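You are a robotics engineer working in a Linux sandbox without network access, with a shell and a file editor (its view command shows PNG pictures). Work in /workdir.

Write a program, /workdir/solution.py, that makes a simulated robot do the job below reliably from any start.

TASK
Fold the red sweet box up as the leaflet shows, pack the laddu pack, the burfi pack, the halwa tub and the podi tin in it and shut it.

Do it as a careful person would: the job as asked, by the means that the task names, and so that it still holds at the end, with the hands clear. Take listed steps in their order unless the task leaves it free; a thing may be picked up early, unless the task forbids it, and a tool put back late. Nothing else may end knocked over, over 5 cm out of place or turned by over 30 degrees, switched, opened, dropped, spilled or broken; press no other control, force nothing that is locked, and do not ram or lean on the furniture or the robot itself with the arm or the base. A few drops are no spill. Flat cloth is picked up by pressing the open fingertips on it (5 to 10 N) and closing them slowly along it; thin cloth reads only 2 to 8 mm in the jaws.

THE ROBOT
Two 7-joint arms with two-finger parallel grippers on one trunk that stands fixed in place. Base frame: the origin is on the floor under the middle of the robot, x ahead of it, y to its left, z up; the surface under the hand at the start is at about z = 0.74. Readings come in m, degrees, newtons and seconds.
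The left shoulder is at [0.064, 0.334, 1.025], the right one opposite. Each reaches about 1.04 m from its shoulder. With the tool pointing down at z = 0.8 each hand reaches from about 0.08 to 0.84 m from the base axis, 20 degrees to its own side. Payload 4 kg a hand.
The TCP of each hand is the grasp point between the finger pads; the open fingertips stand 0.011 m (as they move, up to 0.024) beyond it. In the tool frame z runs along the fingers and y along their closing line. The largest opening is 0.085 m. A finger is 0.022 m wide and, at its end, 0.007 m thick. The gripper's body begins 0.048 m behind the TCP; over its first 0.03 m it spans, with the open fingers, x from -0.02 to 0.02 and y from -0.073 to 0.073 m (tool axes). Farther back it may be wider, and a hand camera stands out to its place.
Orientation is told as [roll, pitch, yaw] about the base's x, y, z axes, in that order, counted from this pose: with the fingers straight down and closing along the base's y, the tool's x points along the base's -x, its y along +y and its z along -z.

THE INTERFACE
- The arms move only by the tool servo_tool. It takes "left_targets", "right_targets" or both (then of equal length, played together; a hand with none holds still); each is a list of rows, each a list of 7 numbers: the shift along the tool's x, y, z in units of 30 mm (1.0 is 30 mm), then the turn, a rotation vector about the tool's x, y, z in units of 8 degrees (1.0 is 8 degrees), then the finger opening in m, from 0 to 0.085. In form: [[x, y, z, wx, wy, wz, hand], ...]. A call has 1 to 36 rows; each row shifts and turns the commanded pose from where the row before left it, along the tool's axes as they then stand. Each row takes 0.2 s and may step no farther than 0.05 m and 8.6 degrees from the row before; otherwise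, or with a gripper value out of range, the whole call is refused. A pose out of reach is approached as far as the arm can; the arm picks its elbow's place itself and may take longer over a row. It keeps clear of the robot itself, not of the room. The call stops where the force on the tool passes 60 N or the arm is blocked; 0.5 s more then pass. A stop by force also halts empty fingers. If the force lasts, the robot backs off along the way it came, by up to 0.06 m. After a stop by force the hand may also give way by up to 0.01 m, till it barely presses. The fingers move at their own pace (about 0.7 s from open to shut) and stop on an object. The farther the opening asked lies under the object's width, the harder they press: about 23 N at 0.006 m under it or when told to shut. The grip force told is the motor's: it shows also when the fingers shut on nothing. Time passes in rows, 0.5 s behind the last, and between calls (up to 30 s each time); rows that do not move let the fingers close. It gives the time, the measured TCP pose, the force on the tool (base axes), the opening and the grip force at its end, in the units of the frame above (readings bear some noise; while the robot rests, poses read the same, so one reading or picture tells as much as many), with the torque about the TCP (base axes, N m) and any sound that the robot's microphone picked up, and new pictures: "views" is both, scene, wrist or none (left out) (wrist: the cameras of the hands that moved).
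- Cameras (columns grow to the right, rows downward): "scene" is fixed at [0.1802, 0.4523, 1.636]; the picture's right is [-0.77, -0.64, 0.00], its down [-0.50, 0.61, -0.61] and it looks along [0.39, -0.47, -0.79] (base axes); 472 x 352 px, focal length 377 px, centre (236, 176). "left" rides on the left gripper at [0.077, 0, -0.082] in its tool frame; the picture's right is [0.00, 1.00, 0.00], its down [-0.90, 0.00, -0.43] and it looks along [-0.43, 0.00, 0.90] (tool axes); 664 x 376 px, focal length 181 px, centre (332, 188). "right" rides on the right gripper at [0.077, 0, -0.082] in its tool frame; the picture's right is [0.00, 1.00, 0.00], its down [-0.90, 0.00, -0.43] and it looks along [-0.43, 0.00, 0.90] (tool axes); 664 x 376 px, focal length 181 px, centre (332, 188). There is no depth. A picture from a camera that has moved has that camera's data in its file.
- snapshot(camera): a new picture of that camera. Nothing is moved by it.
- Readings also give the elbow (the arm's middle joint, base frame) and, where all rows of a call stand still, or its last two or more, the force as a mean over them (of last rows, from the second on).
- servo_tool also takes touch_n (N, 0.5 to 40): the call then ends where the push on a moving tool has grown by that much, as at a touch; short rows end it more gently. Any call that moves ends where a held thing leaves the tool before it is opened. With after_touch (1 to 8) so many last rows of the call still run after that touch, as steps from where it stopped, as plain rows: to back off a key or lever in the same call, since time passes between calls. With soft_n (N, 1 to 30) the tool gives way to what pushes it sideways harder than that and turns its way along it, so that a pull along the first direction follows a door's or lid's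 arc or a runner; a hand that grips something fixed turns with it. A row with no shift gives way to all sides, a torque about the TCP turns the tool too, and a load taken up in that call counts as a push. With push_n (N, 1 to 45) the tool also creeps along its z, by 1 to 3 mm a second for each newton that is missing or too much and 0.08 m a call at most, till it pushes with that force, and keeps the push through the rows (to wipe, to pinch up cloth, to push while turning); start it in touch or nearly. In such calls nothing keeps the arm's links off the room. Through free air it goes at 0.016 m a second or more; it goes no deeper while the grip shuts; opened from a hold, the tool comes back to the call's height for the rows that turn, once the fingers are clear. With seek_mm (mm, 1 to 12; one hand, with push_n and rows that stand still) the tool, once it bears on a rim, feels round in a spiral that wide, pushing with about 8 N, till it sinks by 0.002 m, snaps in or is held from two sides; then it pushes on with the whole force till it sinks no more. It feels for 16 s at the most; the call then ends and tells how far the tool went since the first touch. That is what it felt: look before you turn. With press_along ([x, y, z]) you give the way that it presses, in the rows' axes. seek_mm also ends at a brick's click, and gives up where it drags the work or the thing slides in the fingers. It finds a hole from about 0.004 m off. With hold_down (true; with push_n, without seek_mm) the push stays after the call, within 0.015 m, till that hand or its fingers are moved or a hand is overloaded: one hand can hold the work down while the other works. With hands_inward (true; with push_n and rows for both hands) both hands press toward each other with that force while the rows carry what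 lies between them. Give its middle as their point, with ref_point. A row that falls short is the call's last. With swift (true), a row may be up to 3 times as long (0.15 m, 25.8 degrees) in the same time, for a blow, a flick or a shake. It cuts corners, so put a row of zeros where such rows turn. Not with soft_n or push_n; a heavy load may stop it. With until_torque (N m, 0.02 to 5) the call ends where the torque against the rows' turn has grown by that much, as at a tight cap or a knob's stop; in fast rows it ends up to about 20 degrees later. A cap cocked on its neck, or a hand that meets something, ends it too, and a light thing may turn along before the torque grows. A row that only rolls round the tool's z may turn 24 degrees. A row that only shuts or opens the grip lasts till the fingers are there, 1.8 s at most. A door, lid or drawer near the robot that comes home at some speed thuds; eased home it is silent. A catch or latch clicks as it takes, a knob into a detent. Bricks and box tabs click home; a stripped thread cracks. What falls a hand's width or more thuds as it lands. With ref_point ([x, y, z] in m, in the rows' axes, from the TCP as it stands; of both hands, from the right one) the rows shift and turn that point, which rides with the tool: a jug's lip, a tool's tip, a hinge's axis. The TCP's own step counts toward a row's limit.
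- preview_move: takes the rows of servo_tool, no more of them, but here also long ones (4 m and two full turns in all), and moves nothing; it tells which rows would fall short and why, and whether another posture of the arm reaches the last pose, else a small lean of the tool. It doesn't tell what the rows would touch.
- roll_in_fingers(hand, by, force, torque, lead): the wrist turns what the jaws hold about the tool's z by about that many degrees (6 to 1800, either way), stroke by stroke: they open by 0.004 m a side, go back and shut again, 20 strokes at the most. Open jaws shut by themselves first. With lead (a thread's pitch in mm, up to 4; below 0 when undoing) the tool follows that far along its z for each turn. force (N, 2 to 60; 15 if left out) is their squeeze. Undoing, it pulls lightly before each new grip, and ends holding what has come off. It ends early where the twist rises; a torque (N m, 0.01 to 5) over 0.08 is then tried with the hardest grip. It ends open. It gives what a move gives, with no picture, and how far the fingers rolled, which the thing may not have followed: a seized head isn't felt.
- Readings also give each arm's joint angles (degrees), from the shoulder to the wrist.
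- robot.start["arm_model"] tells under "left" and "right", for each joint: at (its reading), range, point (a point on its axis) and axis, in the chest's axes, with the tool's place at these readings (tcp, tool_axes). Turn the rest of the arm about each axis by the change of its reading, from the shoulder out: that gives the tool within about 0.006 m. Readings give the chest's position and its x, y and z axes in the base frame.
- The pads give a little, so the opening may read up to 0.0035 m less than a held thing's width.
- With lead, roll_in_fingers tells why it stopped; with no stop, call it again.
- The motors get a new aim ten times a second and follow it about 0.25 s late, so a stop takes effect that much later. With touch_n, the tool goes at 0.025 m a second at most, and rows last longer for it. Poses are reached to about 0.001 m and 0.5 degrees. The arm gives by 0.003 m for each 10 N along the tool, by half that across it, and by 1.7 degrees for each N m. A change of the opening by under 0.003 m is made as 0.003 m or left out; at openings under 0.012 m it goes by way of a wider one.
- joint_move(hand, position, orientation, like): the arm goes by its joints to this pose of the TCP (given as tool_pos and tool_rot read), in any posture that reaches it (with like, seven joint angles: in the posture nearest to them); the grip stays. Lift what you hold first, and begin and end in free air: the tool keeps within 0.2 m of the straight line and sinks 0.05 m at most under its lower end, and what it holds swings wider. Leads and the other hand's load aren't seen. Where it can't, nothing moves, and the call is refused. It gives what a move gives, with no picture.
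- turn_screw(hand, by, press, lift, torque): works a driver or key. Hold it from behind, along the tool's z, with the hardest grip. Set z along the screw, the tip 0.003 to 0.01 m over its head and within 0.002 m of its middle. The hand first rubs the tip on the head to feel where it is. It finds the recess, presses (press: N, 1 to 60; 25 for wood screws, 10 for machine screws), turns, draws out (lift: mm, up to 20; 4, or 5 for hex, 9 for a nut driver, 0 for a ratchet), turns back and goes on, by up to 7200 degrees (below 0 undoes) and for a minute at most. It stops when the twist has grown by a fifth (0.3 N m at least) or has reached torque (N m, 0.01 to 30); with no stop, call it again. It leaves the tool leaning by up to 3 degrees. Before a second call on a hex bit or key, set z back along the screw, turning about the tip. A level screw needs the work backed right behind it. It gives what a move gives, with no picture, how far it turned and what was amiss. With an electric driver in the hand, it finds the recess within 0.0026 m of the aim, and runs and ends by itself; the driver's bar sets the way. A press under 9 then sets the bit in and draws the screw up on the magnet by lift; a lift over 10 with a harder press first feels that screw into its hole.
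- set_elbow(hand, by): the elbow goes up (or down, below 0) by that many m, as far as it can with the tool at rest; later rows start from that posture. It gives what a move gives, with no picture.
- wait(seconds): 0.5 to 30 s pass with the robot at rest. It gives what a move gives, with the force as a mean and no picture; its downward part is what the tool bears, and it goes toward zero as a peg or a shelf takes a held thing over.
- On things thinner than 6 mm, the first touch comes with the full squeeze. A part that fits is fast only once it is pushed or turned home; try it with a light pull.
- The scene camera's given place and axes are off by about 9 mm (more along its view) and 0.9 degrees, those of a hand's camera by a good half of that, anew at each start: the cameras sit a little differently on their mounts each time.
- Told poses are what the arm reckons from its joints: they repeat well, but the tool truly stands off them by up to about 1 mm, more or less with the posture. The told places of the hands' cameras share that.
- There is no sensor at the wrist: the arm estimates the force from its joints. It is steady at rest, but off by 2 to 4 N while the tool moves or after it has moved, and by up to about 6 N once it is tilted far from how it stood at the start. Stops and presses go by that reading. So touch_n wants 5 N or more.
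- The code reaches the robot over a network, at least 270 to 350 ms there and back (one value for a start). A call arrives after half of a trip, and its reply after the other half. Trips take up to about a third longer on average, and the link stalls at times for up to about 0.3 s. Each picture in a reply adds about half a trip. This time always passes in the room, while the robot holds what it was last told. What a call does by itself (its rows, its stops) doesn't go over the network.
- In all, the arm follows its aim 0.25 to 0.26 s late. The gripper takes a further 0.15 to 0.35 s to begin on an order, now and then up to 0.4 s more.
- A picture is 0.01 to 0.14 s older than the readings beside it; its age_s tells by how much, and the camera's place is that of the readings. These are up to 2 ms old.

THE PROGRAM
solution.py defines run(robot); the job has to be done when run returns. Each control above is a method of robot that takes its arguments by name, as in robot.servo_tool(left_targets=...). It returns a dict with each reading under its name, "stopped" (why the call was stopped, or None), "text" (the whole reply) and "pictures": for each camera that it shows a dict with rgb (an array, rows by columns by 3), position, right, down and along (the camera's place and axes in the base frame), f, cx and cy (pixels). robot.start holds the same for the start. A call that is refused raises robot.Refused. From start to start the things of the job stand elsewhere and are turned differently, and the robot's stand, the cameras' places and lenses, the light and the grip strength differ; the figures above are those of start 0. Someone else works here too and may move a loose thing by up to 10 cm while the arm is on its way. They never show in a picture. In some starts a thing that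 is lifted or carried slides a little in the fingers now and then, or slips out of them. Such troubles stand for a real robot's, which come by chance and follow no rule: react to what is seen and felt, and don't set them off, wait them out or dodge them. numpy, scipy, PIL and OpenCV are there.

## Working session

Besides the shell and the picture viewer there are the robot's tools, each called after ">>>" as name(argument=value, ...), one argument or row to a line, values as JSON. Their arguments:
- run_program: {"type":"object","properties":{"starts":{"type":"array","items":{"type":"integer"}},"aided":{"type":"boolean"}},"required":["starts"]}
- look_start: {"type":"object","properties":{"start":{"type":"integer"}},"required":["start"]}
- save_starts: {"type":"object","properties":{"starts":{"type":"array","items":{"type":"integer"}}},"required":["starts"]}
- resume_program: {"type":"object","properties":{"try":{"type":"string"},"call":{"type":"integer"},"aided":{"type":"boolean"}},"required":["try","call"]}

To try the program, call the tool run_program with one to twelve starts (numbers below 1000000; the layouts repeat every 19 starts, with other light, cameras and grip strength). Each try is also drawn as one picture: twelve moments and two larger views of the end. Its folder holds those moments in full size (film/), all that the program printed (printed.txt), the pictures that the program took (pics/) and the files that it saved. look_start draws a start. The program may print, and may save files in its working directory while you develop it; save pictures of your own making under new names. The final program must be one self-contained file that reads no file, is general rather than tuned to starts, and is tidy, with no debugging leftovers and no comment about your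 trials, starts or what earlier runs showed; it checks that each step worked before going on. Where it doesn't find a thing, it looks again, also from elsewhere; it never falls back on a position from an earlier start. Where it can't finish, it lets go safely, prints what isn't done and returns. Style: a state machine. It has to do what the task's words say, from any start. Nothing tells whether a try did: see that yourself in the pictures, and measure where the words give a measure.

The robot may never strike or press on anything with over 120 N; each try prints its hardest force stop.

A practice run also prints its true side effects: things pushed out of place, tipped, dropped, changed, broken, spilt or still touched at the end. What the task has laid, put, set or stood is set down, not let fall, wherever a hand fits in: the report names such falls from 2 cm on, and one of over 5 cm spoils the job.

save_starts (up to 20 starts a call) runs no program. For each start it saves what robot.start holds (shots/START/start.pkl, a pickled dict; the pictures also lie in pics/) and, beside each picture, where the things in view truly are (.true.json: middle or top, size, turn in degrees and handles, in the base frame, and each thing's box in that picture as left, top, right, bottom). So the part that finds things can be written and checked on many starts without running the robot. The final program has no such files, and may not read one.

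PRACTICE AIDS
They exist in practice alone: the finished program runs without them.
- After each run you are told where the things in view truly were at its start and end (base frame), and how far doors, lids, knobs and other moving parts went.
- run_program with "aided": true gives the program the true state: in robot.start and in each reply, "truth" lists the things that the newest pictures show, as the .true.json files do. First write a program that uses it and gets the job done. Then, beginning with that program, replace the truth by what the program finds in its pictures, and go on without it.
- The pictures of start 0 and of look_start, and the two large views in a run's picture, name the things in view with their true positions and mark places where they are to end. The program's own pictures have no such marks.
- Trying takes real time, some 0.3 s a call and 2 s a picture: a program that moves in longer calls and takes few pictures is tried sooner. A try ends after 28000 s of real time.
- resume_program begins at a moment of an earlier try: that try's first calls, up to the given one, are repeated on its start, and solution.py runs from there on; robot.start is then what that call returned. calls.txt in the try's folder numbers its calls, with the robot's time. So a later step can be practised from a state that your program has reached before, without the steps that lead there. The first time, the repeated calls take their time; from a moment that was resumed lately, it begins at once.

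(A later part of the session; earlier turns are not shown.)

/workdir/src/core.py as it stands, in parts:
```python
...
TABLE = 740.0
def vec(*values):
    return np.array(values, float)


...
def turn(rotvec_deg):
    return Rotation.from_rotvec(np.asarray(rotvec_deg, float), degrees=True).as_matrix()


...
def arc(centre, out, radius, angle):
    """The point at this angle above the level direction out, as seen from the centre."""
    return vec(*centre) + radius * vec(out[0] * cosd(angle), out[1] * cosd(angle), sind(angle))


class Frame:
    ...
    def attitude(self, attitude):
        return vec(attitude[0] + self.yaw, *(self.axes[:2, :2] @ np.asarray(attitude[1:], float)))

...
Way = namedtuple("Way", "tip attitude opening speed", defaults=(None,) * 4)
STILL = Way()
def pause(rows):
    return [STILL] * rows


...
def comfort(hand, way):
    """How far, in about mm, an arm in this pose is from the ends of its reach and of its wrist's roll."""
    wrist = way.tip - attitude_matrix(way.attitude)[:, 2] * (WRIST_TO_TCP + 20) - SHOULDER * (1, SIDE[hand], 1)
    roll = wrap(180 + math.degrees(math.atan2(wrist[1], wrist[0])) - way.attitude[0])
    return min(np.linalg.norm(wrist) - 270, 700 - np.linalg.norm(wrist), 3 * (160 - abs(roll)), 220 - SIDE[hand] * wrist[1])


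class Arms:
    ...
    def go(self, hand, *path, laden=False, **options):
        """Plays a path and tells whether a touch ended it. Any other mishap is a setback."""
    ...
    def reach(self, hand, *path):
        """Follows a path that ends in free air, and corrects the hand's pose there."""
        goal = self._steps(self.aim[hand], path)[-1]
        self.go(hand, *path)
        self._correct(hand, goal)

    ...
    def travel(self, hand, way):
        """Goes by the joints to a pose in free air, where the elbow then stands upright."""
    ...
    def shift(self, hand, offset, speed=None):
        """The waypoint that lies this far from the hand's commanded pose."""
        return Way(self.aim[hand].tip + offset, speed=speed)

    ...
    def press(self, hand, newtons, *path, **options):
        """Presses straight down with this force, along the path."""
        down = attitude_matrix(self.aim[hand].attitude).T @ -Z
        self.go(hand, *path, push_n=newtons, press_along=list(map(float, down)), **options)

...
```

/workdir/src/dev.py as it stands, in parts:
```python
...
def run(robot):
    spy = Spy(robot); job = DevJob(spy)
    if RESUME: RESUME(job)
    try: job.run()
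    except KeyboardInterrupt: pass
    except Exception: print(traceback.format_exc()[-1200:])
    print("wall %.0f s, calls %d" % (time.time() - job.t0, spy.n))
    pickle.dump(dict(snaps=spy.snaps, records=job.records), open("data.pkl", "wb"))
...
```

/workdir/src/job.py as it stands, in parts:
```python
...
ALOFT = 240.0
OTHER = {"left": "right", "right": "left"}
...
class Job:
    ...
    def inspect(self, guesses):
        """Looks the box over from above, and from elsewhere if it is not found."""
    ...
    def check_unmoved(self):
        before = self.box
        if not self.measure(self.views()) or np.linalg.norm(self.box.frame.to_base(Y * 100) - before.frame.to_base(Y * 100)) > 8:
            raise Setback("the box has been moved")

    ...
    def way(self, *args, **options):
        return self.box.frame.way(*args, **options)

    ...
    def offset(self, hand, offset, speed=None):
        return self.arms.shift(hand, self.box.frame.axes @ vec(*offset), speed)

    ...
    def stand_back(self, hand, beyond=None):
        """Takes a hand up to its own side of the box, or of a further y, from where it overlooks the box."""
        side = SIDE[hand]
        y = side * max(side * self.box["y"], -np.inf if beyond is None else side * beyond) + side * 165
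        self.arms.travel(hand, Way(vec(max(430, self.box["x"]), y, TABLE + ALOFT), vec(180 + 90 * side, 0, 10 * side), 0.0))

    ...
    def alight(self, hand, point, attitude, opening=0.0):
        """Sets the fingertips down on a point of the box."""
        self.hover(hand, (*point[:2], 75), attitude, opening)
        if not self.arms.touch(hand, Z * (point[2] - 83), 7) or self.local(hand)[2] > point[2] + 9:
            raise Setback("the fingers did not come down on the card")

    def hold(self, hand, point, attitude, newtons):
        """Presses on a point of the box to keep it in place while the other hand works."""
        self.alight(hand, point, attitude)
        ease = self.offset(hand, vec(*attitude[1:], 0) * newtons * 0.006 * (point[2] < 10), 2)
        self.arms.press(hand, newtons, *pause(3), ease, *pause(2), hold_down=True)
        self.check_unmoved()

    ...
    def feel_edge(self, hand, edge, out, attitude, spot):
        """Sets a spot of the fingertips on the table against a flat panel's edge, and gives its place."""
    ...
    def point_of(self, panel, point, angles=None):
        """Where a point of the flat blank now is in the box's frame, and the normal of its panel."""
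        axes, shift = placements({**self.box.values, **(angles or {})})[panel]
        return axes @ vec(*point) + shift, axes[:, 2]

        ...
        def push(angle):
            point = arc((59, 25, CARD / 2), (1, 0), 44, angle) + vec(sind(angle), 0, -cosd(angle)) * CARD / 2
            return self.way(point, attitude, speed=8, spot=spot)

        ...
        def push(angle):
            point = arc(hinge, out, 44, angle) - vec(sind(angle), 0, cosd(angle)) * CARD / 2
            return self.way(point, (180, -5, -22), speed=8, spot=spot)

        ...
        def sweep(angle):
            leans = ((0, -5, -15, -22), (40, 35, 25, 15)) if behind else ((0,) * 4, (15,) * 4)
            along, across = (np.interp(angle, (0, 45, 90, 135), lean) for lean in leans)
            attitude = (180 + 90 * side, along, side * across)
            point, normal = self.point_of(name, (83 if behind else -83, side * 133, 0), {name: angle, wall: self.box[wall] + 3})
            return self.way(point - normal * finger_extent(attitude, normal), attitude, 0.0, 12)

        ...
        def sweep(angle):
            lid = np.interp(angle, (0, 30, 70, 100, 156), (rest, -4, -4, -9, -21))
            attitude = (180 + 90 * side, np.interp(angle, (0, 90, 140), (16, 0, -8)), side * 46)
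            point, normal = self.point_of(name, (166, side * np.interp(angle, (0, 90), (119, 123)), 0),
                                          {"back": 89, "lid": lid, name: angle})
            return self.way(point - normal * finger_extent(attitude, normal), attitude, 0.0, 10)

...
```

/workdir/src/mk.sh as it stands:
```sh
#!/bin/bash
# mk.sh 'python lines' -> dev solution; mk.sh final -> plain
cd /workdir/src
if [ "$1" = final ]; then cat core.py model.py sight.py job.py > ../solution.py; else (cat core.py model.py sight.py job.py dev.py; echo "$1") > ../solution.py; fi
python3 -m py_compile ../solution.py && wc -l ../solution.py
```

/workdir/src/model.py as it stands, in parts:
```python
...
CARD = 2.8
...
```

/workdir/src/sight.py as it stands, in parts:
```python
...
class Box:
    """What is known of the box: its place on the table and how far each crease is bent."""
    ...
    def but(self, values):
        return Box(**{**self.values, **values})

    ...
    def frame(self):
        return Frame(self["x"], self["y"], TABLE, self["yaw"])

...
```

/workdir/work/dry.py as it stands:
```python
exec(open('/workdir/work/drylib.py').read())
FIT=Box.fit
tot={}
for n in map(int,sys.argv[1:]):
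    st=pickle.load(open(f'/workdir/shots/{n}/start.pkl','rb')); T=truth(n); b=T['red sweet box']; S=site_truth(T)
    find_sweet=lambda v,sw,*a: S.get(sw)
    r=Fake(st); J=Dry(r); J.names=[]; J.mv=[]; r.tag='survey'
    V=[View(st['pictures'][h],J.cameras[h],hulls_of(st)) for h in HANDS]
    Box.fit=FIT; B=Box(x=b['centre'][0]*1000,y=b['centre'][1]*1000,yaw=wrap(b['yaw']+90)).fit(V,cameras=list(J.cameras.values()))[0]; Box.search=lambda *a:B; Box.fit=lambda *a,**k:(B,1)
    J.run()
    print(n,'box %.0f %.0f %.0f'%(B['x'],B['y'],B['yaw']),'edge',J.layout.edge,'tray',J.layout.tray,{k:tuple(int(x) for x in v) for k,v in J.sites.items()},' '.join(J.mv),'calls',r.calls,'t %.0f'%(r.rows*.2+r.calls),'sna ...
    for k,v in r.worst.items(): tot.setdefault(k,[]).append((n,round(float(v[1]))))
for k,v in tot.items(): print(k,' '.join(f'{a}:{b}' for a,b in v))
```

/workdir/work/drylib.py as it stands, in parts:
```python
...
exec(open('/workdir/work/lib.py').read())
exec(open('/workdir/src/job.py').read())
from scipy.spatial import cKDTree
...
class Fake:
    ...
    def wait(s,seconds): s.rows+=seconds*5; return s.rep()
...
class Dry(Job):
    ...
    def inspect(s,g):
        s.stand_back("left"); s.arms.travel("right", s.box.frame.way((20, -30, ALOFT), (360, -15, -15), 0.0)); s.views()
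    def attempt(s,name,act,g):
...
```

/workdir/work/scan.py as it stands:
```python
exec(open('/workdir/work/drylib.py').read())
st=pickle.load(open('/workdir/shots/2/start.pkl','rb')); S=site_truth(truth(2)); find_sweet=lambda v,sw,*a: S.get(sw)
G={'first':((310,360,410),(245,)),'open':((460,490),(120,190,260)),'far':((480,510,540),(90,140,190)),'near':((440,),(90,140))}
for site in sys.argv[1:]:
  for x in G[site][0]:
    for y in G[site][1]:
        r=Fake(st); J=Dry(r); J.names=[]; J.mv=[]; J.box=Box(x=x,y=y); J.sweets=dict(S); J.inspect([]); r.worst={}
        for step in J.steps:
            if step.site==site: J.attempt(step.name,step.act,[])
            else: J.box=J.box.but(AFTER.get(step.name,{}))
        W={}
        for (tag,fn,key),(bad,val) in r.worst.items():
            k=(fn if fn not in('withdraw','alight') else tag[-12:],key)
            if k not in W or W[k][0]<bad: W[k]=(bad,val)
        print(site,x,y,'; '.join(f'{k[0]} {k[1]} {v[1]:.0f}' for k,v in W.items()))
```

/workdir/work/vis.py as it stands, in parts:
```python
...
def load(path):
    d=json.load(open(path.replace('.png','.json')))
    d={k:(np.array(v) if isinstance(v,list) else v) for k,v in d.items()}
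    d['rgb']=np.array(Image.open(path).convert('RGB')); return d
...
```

```bash
cd /workdir && sed -n 1,72p src/old5/st.py
```

```text
def at(F, point, att, x=0.0, y=0.0, opening=None, speed=None):
    """The waypoint that puts the spot (x, y) of the fingertips' plane at this point of the frame."""
    return F.way(vec(*point) - attitude_matrix(att) @ vec(x, y, 0), att, opening, speed)

def spot(A, h, x=0.0, y=0.0):
    return A.F.to_local(A.tip(h) + A.pose(h)[1] @ vec(x, y, 0))

def arc(centre, out, r, a):
    return vec(*centre) + vec(*out, 0) * r * cosd(a) + Z * r * sind(a)

def find_edge(A, h, edge, out, att, x, y, opening):
    F = A.F
    start = vec(*edge, 0) + vec(*out, 0) * 8
    A.reach(h, at(F, start + Z * 60, att, x, y, opening), at(F, start + Z * 8, att, x, y))
    A.touch(h, -Z * 14, 5)
    start[2] = spot(A, h, x, y)[2] + 0.3
    A.reach(h, at(F, start, att, x, y))
    A.touch(h, F.axes @ vec(*out, 0) * -16, 5)
    A.show('edge', h); print('   spot', spot(A, h, x, y))
    return spot(A, h, x, y)

def back_wall(A):
    F = A.F; h = 'left'; U = (1, 0)
    A.hold('right', (-42, 0), (360, 0, -25), 30)
    att = (270, 5, 0)
    p = find_edge(A, h, (276, 20), U, att, 0, 42.5, OPEN)
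    hinge = p - X * 217
    path = [at(F, arc(hinge, U, 217, a) - X * 4.5, att, 0, 42.5, speed=2 if a == 0 else None) for a in (0, 1, 2, 4, 7, 10, 14, 18, 22)]
    H = hinge + vec(53.8, 0, 11.4)
    path += [at(F, arc(H, U, 162, a) - vec(pre, 0, low), att, 0, 42.5) for a, pre, low in ((31, 4, 0), (36, 4, 0), (41, 4, 1), (46, 3, 3), (51, 2, 7), (56, 0, 12), (64, 0, 17), (72, 0, 20))]
    A.go(h, *path, STILL); A.show('lift', h); A.look('', h)
    tip = F.to_local(A.aim[h].tip)
    A.go(h, A.W(tip, (270, 0, 0)), A.W(opening=0), STILL, STILL, STILL); A.show('grip', h); A.look('', h, 'scene')
    def pull(bw, lid): return A.W(arc(arc((59, 20, 1.4), U, 55, bw), U, 114, lid) + Z * 13, speed=10)
    A.go(h, pull(20, 90), pull(40, 92), pull(60, 96), pull(80, 105), STILL); A.show('pull', h); A.look('', h, 'scene')
    A.wait(2)
    A.go(h, pull(60, 96), pull(45, 88), A.W(opening=60), STILL, STILL, STILL, STILL); A.show('open', h)
    A.reach(h, A.W((120, 20, 230)), A.W((190, 25, 200), (180, 30, 8), 0)); A.look('free', h, 'scene')
    att = (180, 30, 8)
    A.go(h, at(F, (160, 25, 120), att, -11), at(F, (112, 25, 70), att, -11, speed=15), at(F, (112, 25, 20), att, -11, speed=15), STILL); A.show('down', h); A.look('', h, 'scene')
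    def push(a, r=44): return at(F, arc((59, 25, 1.4), U, r, a) + vec(sind(a), 0, -cosd(a)) * 1.4, att, -11, speed=8)
    for aa in ((35, 50, 65), (80, 95), (110, 120), (130, 140), (150,)):
        A.go(h, *[push(a) for a in aa], STILL); A.show(f'over {aa}', h); A.look('', h, 'scene')
    A.wait(6)
    att = (180, 40, 8)
    A.go(h, push(130), push(110), push(90), STILL); A.show('back', h); A.look('', h, 'scene')
    A.reach(h, at(F, (100, 25, 45), att, -11), at(F, (130, 170, 60), att, -11), at(F, (130, 190, 200), (180, 0, 10))); A.look('free', h, 'scene')
    A.show('holder', 'right')
    A.release('right', 200)
    A.look('free', h, 'scene', 'right')


def front_wall(A, pre=8.0):
    F = A.F; h = 'right'; U = (-1, 0); V = -45
    att = (180, 0, -12)
    A.park(h, att, u=-130, v=120, z=150)
    A.park('left', (360, 0, 30), u=-10, v=120)
    A.hold('left', (15, -5), (360, 0, 30), 40, ease=6)
    p = find_edge(A, h, (-114, V), U, att, 11, 8, 0)
    hinge = p + X * 55; hinge[2] = 1.4
    path = [at(F, arc(hinge, U, 55, a) + X * pre - Z, att, 11, 8, speed=2 if a == 0 else None) for a in (0, 3, 7, 12, 18, 25, 32)]
    A.go(h, *path, STILL); A.show('lift', h); A.look('', h)
    path = [at(F, hinge + vec(-u, 0, z), att, 11, 8, speed=8) for u, z, att in ((36, 32, att), (31, 33, att), (20, 34, (180, 0, -16)), (-1, 37, (180, -3, -20)))]
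    att = (180, -5, -22)
    def push(a, r=44): return at(F, arc(hinge, U, r, a) + vec(-sind(a), 0, -cosd(a)) * 1.4, att, 11, 8, speed=8)
    A.go(h, *path, *[push(a) for a in (105, 120, 135, 147)], STILL); A.show('over', h); A.look('', h)
    A.wait(6)
    A.go(h, push(130), push(110), push(90), push(70), push(55))
    A.reach(h, A.W((-110, -90, 100)))
    A.look('free', h)
```

```bash
cd /workdir/src && cat > ed.py <<'EOF'
"""usage: from ed import *; with E('job.py') as r: r(old,new)"""
import contextlib
@contextlib.contextmanager
def E(name):
    p='/workdir/src/'+name; s=[open(p).read()]
    def rep(a,b,upto=None):
        assert s[0].count(a)==1,(a,s[0].count(a))
        if upto: i=s[0].index(a); j=s[0].index(upto,i); s[0]=s[0][:i]+b+s[0][j:]
        else: s[0]=s[0].replace(a,b)
    yield rep
    open(p,'w').write(s[0])
EOF
python3 - <<'EOF'
from ed import *
with E('job.py') as r:
    r('''        arms.travel(hand, self.way((top[0] + 45, 25, ALOFT), (180, 0, 8), 0.0, spot=spot))
''','''        arms.travel(hand, self.way((top[0] + 45, 25, ALOFT), (180, 0, 8), 0.0, spot=spot))
        arms.reach(hand, self.way((top[0] + 40, 25, top[2] - 40), (180, 3, 8), spot=spot))
        arms.go(hand, self.way((top[0] + 15, 25, foot[2] + 85), (180, 12, 8), spot=spot),
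                *(self.way(foot + (u, 0, z), (180, 38, 8), speed=15, spot=spot) for u, z in ((-12, 85), (-8, 20))),
                *(push(angle) for angle in (50, 65, 80, 95, 110, 120, 130, 140, 150) if angle > self.box["back"] + 15), STILL)
''',upto='        arms.wait(7)\n        attitude = (180, 40, 8)')
    r('''        arms, hand, out, attitude, spot = self.arms, "right", (-1, 0), (180, 0, -12), (11, 8)
''','''        arms, hand, out, attitude, spot = self.arms, "right", (-1, 0), (180, 0, 0), (11, 8)
        arms.travel(hand, self.way((-125, -110, ALOFT), attitude, 0.0))
        self.hold("left", (15, -5, CARD), (345, 0, 30), 40, brace=-4)
        edge, _ = self.point_of("front", (-114, -45, 0))
        if edge[2] < 6:
            hinge = self.feel_edge(hand, edge[:2], out, attitude, spot) + X * 55
        else:
            hinge, start = vec(-59.5, -45, 0.5), vec(edge[0] - 12, -45, np.clip(edge[2] - 12, 1, 33))
            arms.reach(hand, self.way(start + Z * 70, attitude, spot=spot), self.way(start, attitude, spot=spot))
        lift = {angle: arc(hinge, out, 55, angle) + X * 11 for angle in (0, 4, 10, 17, 25, 32)}
        path = [self.way(point, attitude, speed=9 if angle else 3, spot=spot) for angle, point in lift.items() if point[2] > edge[2] - 12]
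        hinge[2] = CARD / 2
        path += [self.way(hinge + (u, 0, z), (180, *lean), speed=8, spot=spot) for u, z, lean in
                 ((-31, 33, (0, -7)), (-20, 34, (0, -14)), (1, 37, (-3, -20)))]

''',upto='        def push(angle):\n            point = arc(hinge, out, 44')
    r('''    def hold(self, hand, point, attitude, newtons):
        """Presses on a point of the box to keep it in place while the other hand works."""
        self.alight(hand, point, attitude)
        ease = self.offset(hand, vec(*attitude[1:], 0) * newtons * 0.006 * (point[2] < 10), 2)
''','''    def hold(self, hand, point, attitude, newtons, brace=0):
        """Presses on a point of the box, braced by so many mm along u, to keep it in place while the other hand works."""
        self.alight(hand, point, attitude)
        ease = self.offset(hand, vec(*attitude[1:], 0) * newtons * 0.006 * (point[2] < 10) + X * brace, 2)
''')
    r('''        frame = self.box.frame
        self.alight("right", (-5, 0, CARD), (105 - frame.yaw, *frame.axes[1, :2] * -20))
''','''        across = turn(Z * (-20 - self.box["yaw"])) @ Y
        self.alight("right", across * 8 + Z * CARD, (340 - self.box["yaw"], *across[:2] * -12))
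''')
    r('> 14 or abs(self.box["yaw"]) > 4\n','> 17 or abs(self.box["yaw"]) > 7\n')
    r('abs(frame.yaw) > 4 and','abs(frame.yaw) > 7 and')
    r('max(120, layout.tray + 250)','max(120, layout.tray + 255)')
    r('first, outward = sweep(-25),','first, outward = sweep(-32),')
EOF
./mk.sh 'TRUST=True'; cd ../work; python3 scan.py first open | cut -c1-200; python3 dry.py 6 17 8 0| grep "move the"; python3 - <<'EOF'
exec(open('/workdir/work/drylib.py').read())
st=pickle.load(open('/workdir/shots/2/start.pkl','rb'))
for vals,k in ((dict(back=27,lid=38,tuck=-6),1),):
    r=Fake(st); J=Dry(r); J.names=[]; J.box=Box(x=310,y=245,**vals); J.inspect([])
    top=J.point_of('tuck',(276.5,25,0))[0]; print(top)
EOF
```

```text
1442 ../solution.py
first 310 245 
first 360 245 
first 410 245 
open 460 120 feel_edge hands 11; fold_front hands 11; fold_ear r.j6 -5
open 460 190 feel_edge hands 11; fold_front hands 11; fold_ear r.j6 5; fold_ear r.j7 -176; fold_ear l.ey 489
open 460 260 feel_edge hands 11; fold_front hands 11; fold_ear r.j7 -170; fold_ear l.ey 527; left ears in l.ey 509
open 490 120 feel_edge hands 11; fold_front hands 11; fold_ear r.j6 4
open 490 190 feel_edge hands 11; fold_front hands 11; fold_ear r.j6 8; fold_ear l.ey 488
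open 490 260 feel_edge hands 11; fold_front hands 11; fold_ear l.ey 526; left ears in l.ey 509
('move the box', 'inspect', 'hands') 6:13
('move the box', 'inspect', 'r.j4') 6:9 17:3
('move the box', 'inspect', 'r.j6') 6:114 17:112
('move the box', 'alight', 'r.err') 17:8
('move the box', 'alight', 'r.j4') 17:1
('move the box', 'inspect', 'r.err') 17:8
('move the box', 'swivel', 'l.j6') 17:5
('move the box', 'swivel', 'l.j4') 17:141
('move the box', 'withdraw', 'l.j4') 17:141
('move the box', 'withdraw', 'l.j6') 17:7
('move the box', 'stand_back', 'l.ey') 0:488
[182.4  25.  170.5]
```

```bash
cd /workdir/src && python3 - <<'EOF'
from ed import *
with E('job.py') as r:
    r('''        self.stand_back("left", beyond=self.box["y"] + max(0, shift[1]) + 30)
''','''        def ease(hand, attitude):
            way = self.way(Z * CARD, attitude)
            return min(comfort(hand, way._replace(tip=way.tip + offset + Z * rise)) for offset in (0, stroke) for rise in (0, ALOFT))

        stroke, yaw = vec(*shift, 0) * (1.04 + 5 / np.linalg.norm(shift)), self.box["yaw"]
        across = turn(Z * (-20 - yaw)) @ Y
        hand, point, attitude = max(("right", across * 8, (340 - yaw, *across[:2] * -12)), ("left", 0 * Z, (270 - yaw, 0, 0)),
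                                    key=lambda choice: min(ease(choice[0], choice[2]), 20))
        self.stand_back(OTHER[hand], beyond=self.box["y"] + shift[1])
        self.alight(hand, point + Z * CARD, attitude)
        self.check_unmoved()
        self.arms.press(hand, 12, *pause(3), self.arms.shift(hand, stroke, 15), STILL)
''',upto='        self.box = self.box.but({"x": self.box["x"] + shift[0]')
    r('''self.arms.travel("right", self.box.frame.way((20, -30, ALOFT), (360, -15, -15), 0.0))''',
      '''self.arms.travel("right", Way(vec(min(520, self.box["x"] + 20), min(215, self.box["y"] - 30), TABLE + ALOFT),
                                      vec(355, -15, -15), 0.0))''')
    r('(-114, -45, 0)','(-114, -56, 0)')
    r('vec(-59.5, -45, 0.5), vec(edge[0] - 12, -45,','vec(-59.5, -56, 0.5), vec(edge[0] - 12, -56,')
EOF
./mk.sh 'TRUST=True'; cd ../work; python3 - <<'EOF'
s=open('drylib.py').read()
a=s.index('        s.stand_back("left"); s.arms.travel("right"'); b=s.index('\n',a)
s=s[:a]+'        b=s.box; Box.trace_ear=lambda b,v,n:b[n]; s.count_packed=lambda v:None; super().inspect(g); s.box=b'+s[b:]
s=s.replace('super().inspect(g)','Job.inspect(s,g)')
open('drylib.py','w').write(s)
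EOF
python3 dry.py $(seq 0 18) | grep "^(" | grep -v "latch_side\|fold_ear\|fold_tuck\|'shut'\|left wall\|left ears" | cut -c1-200
```

```text
1449 ../solution.py
('move the box', 'stand_back', 'l.ey') 0:488
('stand the front wall u', 'feel_edge', 'hands') 0:22 1:22 2:22 3:22 4:22 5:22 6:22 7:22 8:22 9:22 10:22 11:22 12:22 13:22 14:22 15:22 16:22 17:22 18:22
('stand the front wall u', 'fold_front', 'hands') 0:21 1:21 2:21 3:21 4:21 5:21 6:21 7:21 8:21 9:21 10:21 11:21 12:21 13:21 14:21 15:21 16:21 17:21 18:21
('move the box', 'swivel', 'l.j6') 1:6 17:5
('move the box', 'swivel', 'l.ey') 14:497
('move the box', 'swivel', 'l.j7') 14:176
('move the box', 'withdraw', 'l.j7') 14:172
('move the box', 'withdraw', 'l.ey') 14:490
('move the box', 'alight', 'l.j6') 14:8
('move the box', 'swivel', 'l.j4') 17:141
('move the box', 'withdraw', 'l.j4') 17:141
('move the box', 'withdraw', 'l.j6') 17:7
```

```bash
cd /workdir/src && python3 - <<'EOF'
from ed import *
with E('job.py') as r:
    r('vec(180 + 90 * side, 0, 10 * side), 0.0))','vec(180 + 90 * side, 0, 3 * side), 0.0))')
EOF
./mk.sh 'TRUST=True'; cd ../work; python3 dry.py 0 6 14 | grep "hands\|arms"
```

```text
1449 ../solution.py
('stand the front wall u', 'feel_edge', 'hands') 0:22 6:22 14:22
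('stand the front wall u', 'fold_front', 'hands') 0:21 6:21 14:21
('fold the tuck flap', 'fold_tuck', 'hands') 0:8 6:8 14:8
('pack the laddu pack', 'withdraw', 'hands') 0:16 6:16 14:16
('pack the laddu pack', 'inspect', 'hands') 0:19 6:19 14:18
('shut the lid', 'shut', 'hands') 0:13 6:13 14:13
```

>>> run_program(
  starts=[2,5,1],
  aided=true,
)

```text
start 2: the program ran to its end; ended at 248 s after 123 calls; force stops 0; side effects: none; picture: runs/050_start2/film.png
truly, at the start (base frame, m): red sweet box middle [0.377, 0.075, 0.741], turned -94.0 degrees; laddu pack middle [0.416, -0.222, 0.758], turned -52.0 degrees; red sweet box inside top [0.381, 0.075, 0.743], turned -94.0 degrees; burfi pack middle [0.397, -0.344, 0.758], turned -52.0 degrees; halwa tub middle [0.47, -0.29, 0.758], turned -52.0 degrees; podi tin middle [0.343, -0.275, 0.758], turned -52.0 degrees; red sweet box right outer wall middle [0.369, -0.051, 0.741], turned to -0.0 degrees (shut 90.0, open 0.0); red sweet box right wall top middle [0.367, -0.081, 0.741], turned to 0.0 degrees (shut 90.0, open 0.0); red sweet box right back ear middle [0.454, -0.051, 0.741], turned to 0.0 degrees (shut 90.0, open 0.0); red sweet box right front ear middle [0.284, -0.04, 0.741], turned to -0.0 degrees (shut 90.0, open 0.0); red sweet box back wall middle [0.463, 0.07, 0.741], turned to -0.0 degrees (shut 90.0, open 0.0); red sweet box right inner wall middle [0.365, -0.112, 0.741], turned to 0.0 degrees (shut 90.0, open 0.0); red sweet box front wall middle [0.291, 0.081, 0.741], turned to 0.0 degrees (shut 90.0, open 0.0); draining board middle [0.406, -0.283, 0.744], turned -52.0 degrees; red sweet box right lid wing middle [0.543, -0.043, 0.741], turned to 0.0 degrees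 (shut 90.0, open 0.0); red sweet box lid middle [0.548, 0.064, 0.741], turned to -0.0 degrees (shut 90.0, open 0.0)
truly, at the end (base frame, m): red sweet box middle [0.312, 0.237, 0.742], turned -96.0 degrees; laddu pack middle [0.416, -0.222, 0.758], turned -52.0 degrees; red sweet box inside top [0.316, 0.237, 0.743], turned -96.0 degrees; halwa tub middle [0.47, -0.29, 0.758], turned -52.0 degrees; red sweet box left lid wing middle [0.487, 0.326, 0.772], turned to 0.0 degrees (shut 90.0, open 0.0); red sweet box left back ear middle [0.41, 0.348, 0.742], turned to 0.0 degrees (shut 90.0, open 0.0); red sweet box back wall middle [0.398, 0.228, 0.742], turned to -0.0 degrees (shut 90.0, open 0.0); red sweet box lid middle [0.474, 0.219, 0.771], turned to 31.3 degrees (shut 90.0, open 0.0); red sweet box right outer wall middle [0.299, 0.112, 0.742], turned to 0.0 degrees (shut 90.0, open 0.0); red sweet box left inner wall middle [0.332, 0.423, 0.742], turned to -0.0 degrees (shut 90.0, open 0.0); red sweet box left wall top middle [0.329, 0.393, 0.742], turned to -0.0 degrees (shut 90.0, open 0.0); red sweet box front wall middle [0.226, 0.246, 0.742], turned to 0.1 degrees (shut 90.0, open 0.0); red sweet box right lid wing middle [0.464, 0.113, 0.772], turned to 0.0 degrees (shut 90.0, open 0.0); red sweet box right back ear middle [0.384, 0.108, 0.742], turned to 0.1 degrees (shut 90.0, open 0.0); red sweet box left outer wall middle [0.326, 0.362, 0.742], turned to 0.0 degrees (shut 90.0, open 0.0); red sweet box tuck flap middle [0.543, 0.212, 0.814], turned to 0.9 degrees (shut 90.0, open 0.0)
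truly, parts that move: red sweet box right outer wall turns from 90 (shut) to 0 (open) degrees: -0 at the start, -0 to -0 on the way, 0 at the end; red sweet box right wall top turns from 90 (shut) to 0 (open) degrees: 0 at the start, 0 to 0 on the way, -0 at the end; red sweet box right back ear turns from 90 (shut) to 0 (open) degrees: 0 at the start, 0 to 0.1 on the way, 0.1 at the end; red sweet box right front ear turns from 90 (shut) to 0 (open) degrees: -0 at the start, -0 to 0.1 on the way, 0.1 at the end; red sweet box back wall turns from 90 (shut) to 0 (open) degrees: -0 at the start, -0 to -0 on the way, -0 at the end; red sweet box right inner wall turns from 90 (shut) to 0 (open) degrees: 0 at the start, 0 to 0 on the way, -0 at the end; red sweet box front wall turns from 90 (shut) to 0 (open) degrees: 0 at the start, 0 to 0.1 on the way, 0.1 at the end; red sweet box right lid wing turns from 90 (shut) to 0 (open) degrees: 0 at the start, 0 to 0 on the way, 0 at the end
survey box 377 76 -3.7 true [377.  75.  -4.] edge 195.0 tray -165.0 leaf [650, 660, 670, 680, 850] {'first': (310, 245), 'open': (460, 120), 'far': (510, 90), 'near': (440, 90)}
   sweets [[-2.0, 4.0], [0.0, 0.0], [0.0, -0.0], [0.0, 1.0]] [array([ 2.6,  3.6,  0.4,  0. , -0.2,  0.4]), array([-1.1, -0.1,  0.3, -0.4,  0.3,  0.3])]
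#26 69s move the box: x=320 y=231 yaw=-7 
Setback in 'lift the back wall': the tuck flap is not between the fingers.
#50 113s lift the back wall: y=228 lid=30 
#63 135s move the box: x=313 y=246 
Setback in 'lift the back wall': the tuck flap is not between the fingers.
#83 172s lift the back wall: y=242 
Setback in 'lift the back wall': the tuck flap is not between the fingers.
#103 210s lift the back wall:  
Setback in 'lift the back wall': the tuck flap is not between the fingers.
#123 247s lift the back wall: y=237 
Giving up: could not lift the back wall. Not done: lift the back wall, stand the back wall up, stand the front wall up, fold the right ears in, fold the left ears in, roll the right wall over and latch it, roll the left wall over and latch it, fold the right wing in, fold the left wing in, fold the tuck flap, pack the laddu pack, pack the burfi pack, pack the halwa tub, pack the podi tin, shut the lid.
wall 299 s, calls 123

start 5: the program ran to its end; ended at 710 s after 217 calls; force stops 0; side effects: none; picture: runs/050_start5/film.png
truly, at the start (base frame, m): red sweet box middle [0.505, 0.222, 0.741], turned -113.0 degrees; laddu pack middle [0.573, -0.06, 0.758], turned -12.0 degrees; red sweet box inside top [0.509, 0.221, 0.743], turned -113.0 degrees; burfi pack middle [0.637, -0.165, 0.758], turned -12.0 degrees; halwa tub middle [0.659, -0.078, 0.758], turned -12.0 degrees; podi tin middle [0.552, -0.147, 0.758], turned -12.0 degrees; draining board middle [0.605, -0.112, 0.744], turned -12.0 degrees; red sweet box back wall middle [0.585, 0.188, 0.741], turned to -0.0 degrees (shut 90.0, open 0.0); red sweet box front wall middle [0.426, 0.256, 0.741], turned to 0.0 degrees (shut 90.0, open 0.0); red sweet box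 right outer wall middle [0.455, 0.107, 0.741], turned to -0.0 degrees (shut 90.0, open 0.0); red sweet box right back ear middle [0.536, 0.078, 0.741], turned to 0.0 degrees (shut 90.0, open 0.0); red sweet box right wall top middle [0.443, 0.078, 0.741], turned to 0.0 degrees (shut 90.0, open 0.0); red sweet box right front ear middle [0.379, 0.145, 0.741], turned to -0.0 degrees (shut 90.0, open 0.0); red sweet box left outer wall middle [0.554, 0.338, 0.741], turned to -0.0 degrees (shut 90.0, open 0.0); red sweet box lid middle [0.663, 0.155, 0.741], turned to -0.0 degrees (shut 90.0, open 0.0); red sweet box left back ear middle [0.631, 0.3, 0.741], turned to 0.0 degrees (shut 90.0, open 0.0)
truly, at the end (base frame, m): red sweet box middle [0.484, 0.251, 0.741], turned -92.0 degrees; laddu pack middle [0.573, -0.06, 0.758], turned -12.0 degrees; red sweet box inside top [0.488, 0.251, 0.743], turned -92.0 degrees; burfi pack middle [0.637, -0.165, 0.758], turned -12.0 degrees; halwa tub middle [0.659, -0.078, 0.758], turned -12.0 degrees; podi tin middle [0.552, -0.147, 0.758], turned -12.0 degrees; red sweet box tuck flap middle [0.616, 0.246, 0.92], turned to -9.9 degrees (shut 90.0, open 0.0); red sweet box lid middle [0.581, 0.247, 0.847], turned to -5.8 degrees (shut 90.0, open 0.0); red sweet box right lid wing middle [0.578, 0.14, 0.849], turned to 0.0 degrees (shut 90.0, open 0.0); red sweet box left lid wing middle [0.585, 0.354, 0.849], turned to 0.0 degrees (shut 90.0, open 0.0); red sweet box back wall middle [0.551, 0.249, 0.768], turned to 73.3 degrees (shut 90.0, open 0.0); red sweet box left back ear middle [0.555, 0.369, 0.766], turned to -0.8 degrees (shut 90.0, open 0.0); red sweet box right back ear middle [0.547, 0.128, 0.766], turned to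 -0.8 degrees (shut 90.0, open 0.0); red sweet box left wall top middle [0.49, 0.408, 0.742], turned to 0.1 degrees (shut 90.0, open 0.0); red sweet box left inner wall middle [0.491, 0.438, 0.742], turned to -0.0 degrees (shut 90.0, open 0.0); red sweet box left outer wall middle [0.488, 0.377, 0.742], turned to 0.1 degrees (shut 90.0, open 0.0)
truly, parts that move: red sweet box back wall turns from 90 (shut) to 0 (open) degrees: -0 at the start, -0 to 140.2 on the way, 73.3 at the end; red sweet box front wall turns from 90 (shut) to 0 (open) degrees: 0 at the start, 0 to 0.1 on the way, 0.1 at the end; red sweet box right outer wall turns from 90 (shut) to 0 (open) degrees: -0 at the start, -0 to 0.1 on the way, 0 at the end; red sweet box right back ear turns from 90 (shut) to 0 (open) degrees: 0 at the start, -0.9 to 0 on the way, -0.8 at the end; red sweet box right wall top turns from 90 (shut) to 0 (open) degrees: 0 at the start, 0 to 0 on the way, -0 at the end; red sweet box right front ear turns from 90 (shut) to 0 (open) degrees: -0 at the start, -0 to 0.1 on the way, 0 at the end; red sweet box left outer wall turns from 90 (shut) to 0 (open) degrees: -0 at the start, -0 to 0.1 on the way, 0.1 at the end; red sweet box lid turns from 90 (shut) to 0 (open) degrees: -0 at the start, -46.9 to 77.8 on the way, -5.8 at the end
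survey box 504 223 -23.1 true [505. 222. -23.] edge 340.0 tray -10.0 leaf [850, 830, 820, 815, 805] {'first': (402, 245), 'open': (485, 245), 'far': (525, 120), 'near': (440, 120)}
   sweets [[1.0, 0.0], [1.0, -1.0], [3.0, -0.0], [0.0, -0.0]] [array([-0.2,  3.5, -7.6,  0.3, -0. ,  0.2]), array([ -4.1,   3.5, -15.9,  -0.5,   0.6,  -0.2])]
#27 102s move the box: x=490 y=272 yaw=-24 
#43 169s move the box: x=483 y=253 yaw=-4 
#56 215s move the box: x=415 y=245 
      VISION tuck -0/-7
#83 273s lift the back wall: back=28 lid=38 tuck=-7 
#102 326s stand the back wall up: y=239 back=79 lid=-8 tuck=-10 
#115 374s move the box: x=481 y=244 back=75 
#137 446s stand the front wall up: x=478 y=250 front=3 
#161 521s stand the front wall up: y=256 
      VISION tuck -14/-10
#183 592s stand the front wall up: x=472 y=262 
#196 639s move the box: x=487 y=245 front=-1 
#217 708s stand the front wall up: x=484 y=251 front=3 
Giving up: could not stand the front wall up. Not done: stand the front wall up, fold the right ears in, fold the left ears in, roll the right wall over and latch it, roll the left wall over and latch it, fold the right wing in, fold the left wing in, fold the tuck flap, pack the laddu pack, pack the burfi pack, pack the halwa tub, pack the podi tin, shut the lid.
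wall 867 s, calls 217

start 1: the program ran to its end; ended at 670 s after 241 calls; force stops 0; side effects: none; picture: runs/050_start1/film.png
truly, at the start (base frame, m): red sweet box middle [0.418, 0.241, 0.741], turned -160.0 degrees; laddu pack middle [0.491, -0.247, 0.758], turned 113.0 degrees; red sweet box inside top [0.419, 0.237, 0.743], turned -160.0 degrees; burfi pack middle [0.542, -0.135, 0.758], turned 113.0 degrees; halwa tub middle [0.458, -0.167, 0.758], turned 113.0 degrees; podi tin middle [0.575, -0.215, 0.758], turned 113.0 degrees; draining board middle [0.516, -0.191, 0.744], turned 113.0 degrees; red sweet box left back ear middle [0.561, 0.203, 0.741], turned to 0.0 degrees (shut 90.0, open 0.0); red sweet box back wall middle [0.448, 0.16, 0.741], turned to -0.0 degrees (shut 90.0, open 0.0); red sweet box left lid wing middle [0.578, 0.116, 0.741], turned to 0.0 degrees (shut 90.0, open 0.0); red sweet box lid middle [0.477, 0.08, 0.741], turned to -0.0 degrees (shut 90.0, open 0.0); red sweet box left outer wall middle [0.536, 0.284, 0.741], turned to -0.0 degrees (shut 90.0, open 0.0); red sweet box left wall top middle [0.565, 0.295, 0.741], turned to 0.0 degrees (shut 90.0, open 0.0); red sweet box left inner wall middle [0.594, 0.305, 0.741], turned to 0.0 degrees (shut 90.0, open 0.0); red sweet box tuck flap middle [0.505, 0.004, 0.741], turned to -0.0 degrees (shut 90.0, open 0.0); red sweet box left front ear middle [0.502, 0.363, 0.741], turned to -0.0 degrees (shut 90.0, open 0.0)
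truly, at the end (base frame, m): red sweet box middle [0.462, 0.177, 0.741], turned -90.0 degrees; laddu pack middle [0.491, -0.247, 0.758], turned 113.0 degrees; red sweet box inside top [0.466, 0.177, 0.743], turned -90.0 degrees; burfi pack middle [0.542, -0.135, 0.758], turned 113.0 degrees; halwa tub middle [0.458, -0.167, 0.758], turned 113.0 degrees; podi tin middle [0.575, -0.215, 0.758], turned 113.0 degrees; red sweet box tuck flap middle [0.602, 0.177, 0.917], turned to -8.0 degrees (shut 90.0, open 0.0); red sweet box lid middle [0.564, 0.177, 0.845], turned to -8.4 degrees (shut 90.0, open 0.0); red sweet box right lid wing middle [0.564, 0.07, 0.847], turned to 0.0 degrees (shut 90.0, open 0.0); red sweet box left lid wing middle [0.565, 0.284, 0.847], turned to 0.0 degrees (shut 90.0, open 0.0); red sweet box back wall middle [0.53, 0.177, 0.768], turned to 72.1 degrees (shut 90.0, open 0.0); red sweet box left back ear middle [0.53, 0.298, 0.766], turned to -0.8 degrees (shut 90.0, open 0.0); red sweet box right back ear middle [0.529, 0.056, 0.766], turned to -0.8 degrees (shut 90.0, open 0.0); red sweet box left wall top middle [0.463, 0.334, 0.742], turned to 0.2 degrees (shut 90.0, open 0.0); red sweet box left inner wall middle [0.463, 0.364, 0.742], turned to -0.0 degrees (shut 90.0, open 0.0); red sweet box left outer wall middle [0.463, 0.303, 0.742], turned to 0.1 degrees (shut 90.0, open 0.0)
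truly, parts that move: red sweet box left back ear turns from 90 (shut) to 0 (open) degrees: 0 at the start, -12.6 to 0.1 on the way, -0.8 at the end; red sweet box back wall turns from 90 (shut) to 0 (open) degrees: -0 at the start, -0 to 140.7 on the way, 72.1 at the end; red sweet box left lid wing turns from 90 (shut) to 0 (open) degrees: 0 at the start, 0 to 0 on the way, 0 at the end; red sweet box lid turns from 90 (shut) to 0 (open) degrees: -0 at the start, -47.7 to 77.6 on the way, -8.4 at the end; red sweet box left outer wall turns from 90 (shut) to 0 (open) degrees: -0 at the start, -0 to 0.1 on the way, 0.1 at the end; red sweet box left wall top turns from 90 (shut) to 0 (open) degrees: 0 at the start, 0 to 0.2 on the way, 0.2 at the end; red sweet box left inner wall turns from 90 (shut) to 0 (open) degrees: 0 at the start, 0 to 0 on the way, -0 at the end; red sweet box tuck flap turns from 90 (shut) to 0 (open) degrees: -0 at the start, -22.3 to 5.5 on the way, -8 at the end
survey box 418 240 -69.9 true [418. 241. -70.] edge 240.0 tray -80.0 leaf [850, 715, 710, 700, 695] {'first': (310, 245), 'open': (460, 175), 'far': (510, 90), 'near': (440, 90)}
   sweets [[0.0, -1.0], [0.0, 0.0], [-1.0, 1.0], [0.0, -0.0]] [array([ 2.4,  0.2,  4.2,  0.2, -0.1,  0.2]), array([ 1.6,  0.9,  3.2,  0.4, -0.1,  0.1])]
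#30 112s move the box: x=372 y=230 yaw=-32 
#47 173s move the box: x=369 y=197 yaw=-3 
#60 195s move the box: x=320 y=243 
      VISION tuck 0/-6
#88 254s lift the back wall: y=240 back=28 lid=40 tuck=-6 
#107 305s stand the back wall up: y=237 back=79 lid=-10 
#121 332s move the box: x=455 y=186 back=73 
#145 406s stand the front wall up: x=452 y=192 
#160 430s move the box: x=461 y=178 
#182 501s stand the front wall up: y=184 
#204 573s stand the front wall up: x=457 y=189 
#227 646s stand the front wall up: y=194 yaw=0 
      VISION tuck -12/-8
#241 668s move the box: x=462 y=177 
Giving up: could not stand the front wall up. Not done: stand the front wall up, fold the right ears in, fold the left ears in, roll the right wall over and latch it, roll the left wall over and latch it, fold the right wing in, fold the left wing in, fold the tuck flap, pack the laddu pack, pack the burfi pack, pack the halwa tub, pack the podi tin, shut the lid.
wall 845 s, calls 241
```

```bash
cd /workdir && grep -A13 "== lift the back" runs/050_start2/log.txt | grep "feel_edge\|l lift_back\|grip" | head -24 | cut -c1-150; for s in 5 1; do grep -A14 -m1 "== stand the front" runs/050_start$s/log.txt | grep -v snap | cut -c1-150; done; grep -n "edge\|lift\|spot\|hold" runs/021_start2/printed.txt | head -12; cat src/old/*front* 2>/dev/null | head -5; grep -n -A22 "^def front_wall" runs/021_start2/solution.py | head -40
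```

```text
33 84 l lift_back [240.9  19.3 231. ] g0.0 F [0 1 1]  
35 87 l feel_edge<lift_back [242.2  21.   11.8] g85.3 F [-1  1  1]  
36 89 l touch<feel_edge<lift_back [241.9  20.4   3.9] g85.3 F [-1  1  2]  touch
37 90 l feel_edge<lift_back [242.   20.6   4.4] g85.3 F [0 1 2]  
38 92 l feel_edge<lift_back [235.2  19.6   4.5] g85.3 F [2 2 0]  touch
39 97 l lift_back [128.1  19.9 156.5] g85.7 F [ 6  1 11]  
70 150 l lift_back [219.7  20.9 230.3] g0.0 F [-1  1  0]  
72 153 l lift_back [224.4  18.7  70.3] g85.3 F [0 0 1]  
74 159 l lift_back [121.1  19.2 150.1] g85.3 F [0 1 0]  
75 160 l lift_back [121.9  20.2 150.4] g85.3 F [-1  0  1]  
76 162 l grip<lift_back [121.   20.2 150. ] g0.0 F [0 0 0]  
91 188 l lift_back [220.9  20.  231. ] g0.0 F [-1  3  1]  
93 192 l lift_back [223.9  19.9  70. ] g85.0 F [-1  0  2]  
94 196 l lift_back [120.8  20.2 149.6] g85.0 F [0 0 1]  
95 197 l lift_back [121.3  19.9 150. ] g85.0 F [0 1 1]  
96 198 l grip<lift_back [120.7  20.4 149.3] g0.0 F [0 0 0]  
111 226 l lift_back [218.2  20.1 230.8] g0.0 F [-2  3  0]  
113 229 l lift_back [221.8  20.   74. ] g85.3 F [0 1 1]  
114 233 l lift_back [121.9  20.1 150.2] g85.3 F [ 2  0 -1]  
115 234 l lift_back [121.6  19.5 149.7] g85.3 F [1 0 0]  
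116 236 l grip<lift_back [121.4  20.1 150. ] g0.0 F [0 1 1]  
== stand the front wall up
116 385 r fold_front [-124.6 -110.3  239.9] g0.0 F [-1  1  0]  
117 389 l hover<alight<hold<fold_front [ 15.1  -4.9 239.6] g0.0 F [-1 -1 -2]  
118 391 l hover<alight<hold<fold_front [14.2 -6.2 74.7] g0.0 F [-2 -1  0]  
119 393 l _correct<hover<alight<hold<fold_front [15.5 -4.5 75.1] g0.0 F [-2 -1 -2]  
120 397 l touch<alight<hold<fold_front [15.4 -4.4  5.8] g0.0 F [-3 -1  3]  touch
121 400 l press<hold<fold_front [15.2 -4.5  4.4] g0.0 F [-1 -9 40]  
124 403 r feel_edge<fold_front [-133.9  -48.6    8. ] g0.0 F [0 1 0]  
125 405 r touch<feel_edge<fold_front [-134.1  -48.     0.4] g0.0 F [-2  2  0]  touch
126 406 r feel_edge<fold_front [-132.9  -48.5    0.4] g0.0 F [0 3 0]  
127 408 r feel_edge<fold_front [-124.3  -48.5    0.4] g0.0 F [1 1 0]  touch
128 414 r fold_front [-33.3 -49.   28.6] g0.0 F [-1  1  0]  
129 421 r fold_front [-33.4 -49.   28.6] g0.0 F [-1  1  0]  
== stand the front wall up
122 343 r fold_front [-124.1 -110.   239.5] g0.0 F [ 3 -1 -1]  
123 347 l hover<alight<hold<fold_front [ 15.4  -5.3 239.3] g0.0 F [-1 -1  1]  
124 349 l hover<alight<hold<fold_front [14.9 -3.7 75.5] g0.0 F [ 0 -1  2]  
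125 350 l _correct<hover<alight<hold<fold_front [14.7 -5.9 74.9] g0.0 F [ 0 -1  2]  
126 354 l touch<alight<hold<fold_front [14.3 -5.6  5.6] g0.0 F [ 0 -1  5]  touch
127 357 l press<hold<fold_front [14.1 -5.5  4.3] g0.0 F [ 2 -9 39]  
130 361 r feel_edge<fold_front [-134.   -47.6    9.3] g0.0 F [ 1 -3  2]  
131 363 r _correct<feel_edge<fold_front [-133.3  -48.7    8.3] g0.0 F [ 1 -2  1]  
132 364 r touch<feel_edge<fold_front [-133.   -48.6    0.1] g0.0 F [ 1 -1  3]  touch
133 365 r feel_edge<fold_front [-133.1  -47.9    0.8] g0.0 F [ 3 -2  0]  
134 367 r feel_edge<fold_front [-124.6  -48.9    0.6] g0.0 F [ 0  0 -1]  touch
135 372 r fold_front [-33.7 -49.   28.3] g0.0 F [-2  0  1]  
7:#19 hold l tip [15.2 -5.   3.9] aim [15.2 -5.   3.9] F [-3.  -5.7 40.9] g 0.0
8:#23 edge r tip [-125.5  -37.1    0.9] aim [-125.5  -37.1    0.9] F [-0.9 -0.5  1.6] g 0.0
9:   spot [-114.5  -44.9   -0.8]
10:#24 lift r tip [-117.5  -37.3   28.3] aim [-109.1  -37.1   31.2] F [-10.7  -0.7  -0.3] g 0.0
22:#63 hold r tip [ -7.4 -44.1   5.4] aim [ -7.4 -44.1   5.4] F [-5.6 -7.1 30.4] g 0.0
30:#84 edge l tip [  0.6 245.4   0.3] aim [  0.6 245.4   0.2] F [0.6 1.2 1.2] g 45.7
31:   spot [  0.7 214.9   0.1]
32:#85 lift l tip [  0.3 219.3  66.8] aim [  0.7 219.5  66.4] F [-1.4  1.  -0.4] g 45.7
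445:def front_wall(A, pre=8.0):
446-    F = A.F; h = 'right'; U = (-1, 0); V = -45
447-    att = (180, 0, -12)
448-    A.park(h, att, u=-130, v=120, z=150)
449-    A.park('left', (360, 0, 30), u=-10, v=120)
450-    A.hold('left', (15, -5), (360, 0, 30), 40, ease=6)
451-    p = find_edge(A, h, (-114, V), U, att, 11, 8, 0)
452-    hinge = p + X * 55; hinge[2] = 1.4
453-    path = [at(F, arc(hinge, U, 55, a) + X * pre - Z, att, 11, 8, speed=2 if a == 0 else None) for a in (0, 3, 7, 12, 18, 25, 32)]
454-    A.go(h, *path, STILL); A.show('lift', h); A.look('', h)
455-    path = [at(F, hinge + vec(-u, 0, z), att, 11, 8, speed=8) for u, z, att in ((36, 32, att), (31, 33, att), (20, 34, (180, 0, -16)), (-1, 37, (180, -3, -20)))]
456-    att = (180, -5, -22)
457-    def push(a, r=44): return at(F, arc(hinge, U, r, a) + vec(-sind(a), 0, -cosd(a)) * 1.4, att, 11, 8, speed=8)
458-    A.go(h, *path, *[push(a) for a in (105, 120, 135, 147)], STILL); A.show('over', h); A.look('', h)
459-    A.wait(6)
460-    A.go(h, push(130), push(110), push(90), push(70), push(55))
461-    A.reach(h, A.W((-110, -90, 100)))
462-    A.look('free', h)
463-
464-def ear_way(F, side, end, wall, a, att, r=38, z=24):
465-    out = vec(end * cosd(wall), 0, sind(wall)); n = vec(-end * sind(wall), 0, cosd(wall))
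466-    hinge = vec(end * 59, side * 95, 1.4) + out * z
467-    d = side * Y * cosd(a) + n * sind(a); m = -side * Y * sind(a) + n * cosd(a)
```

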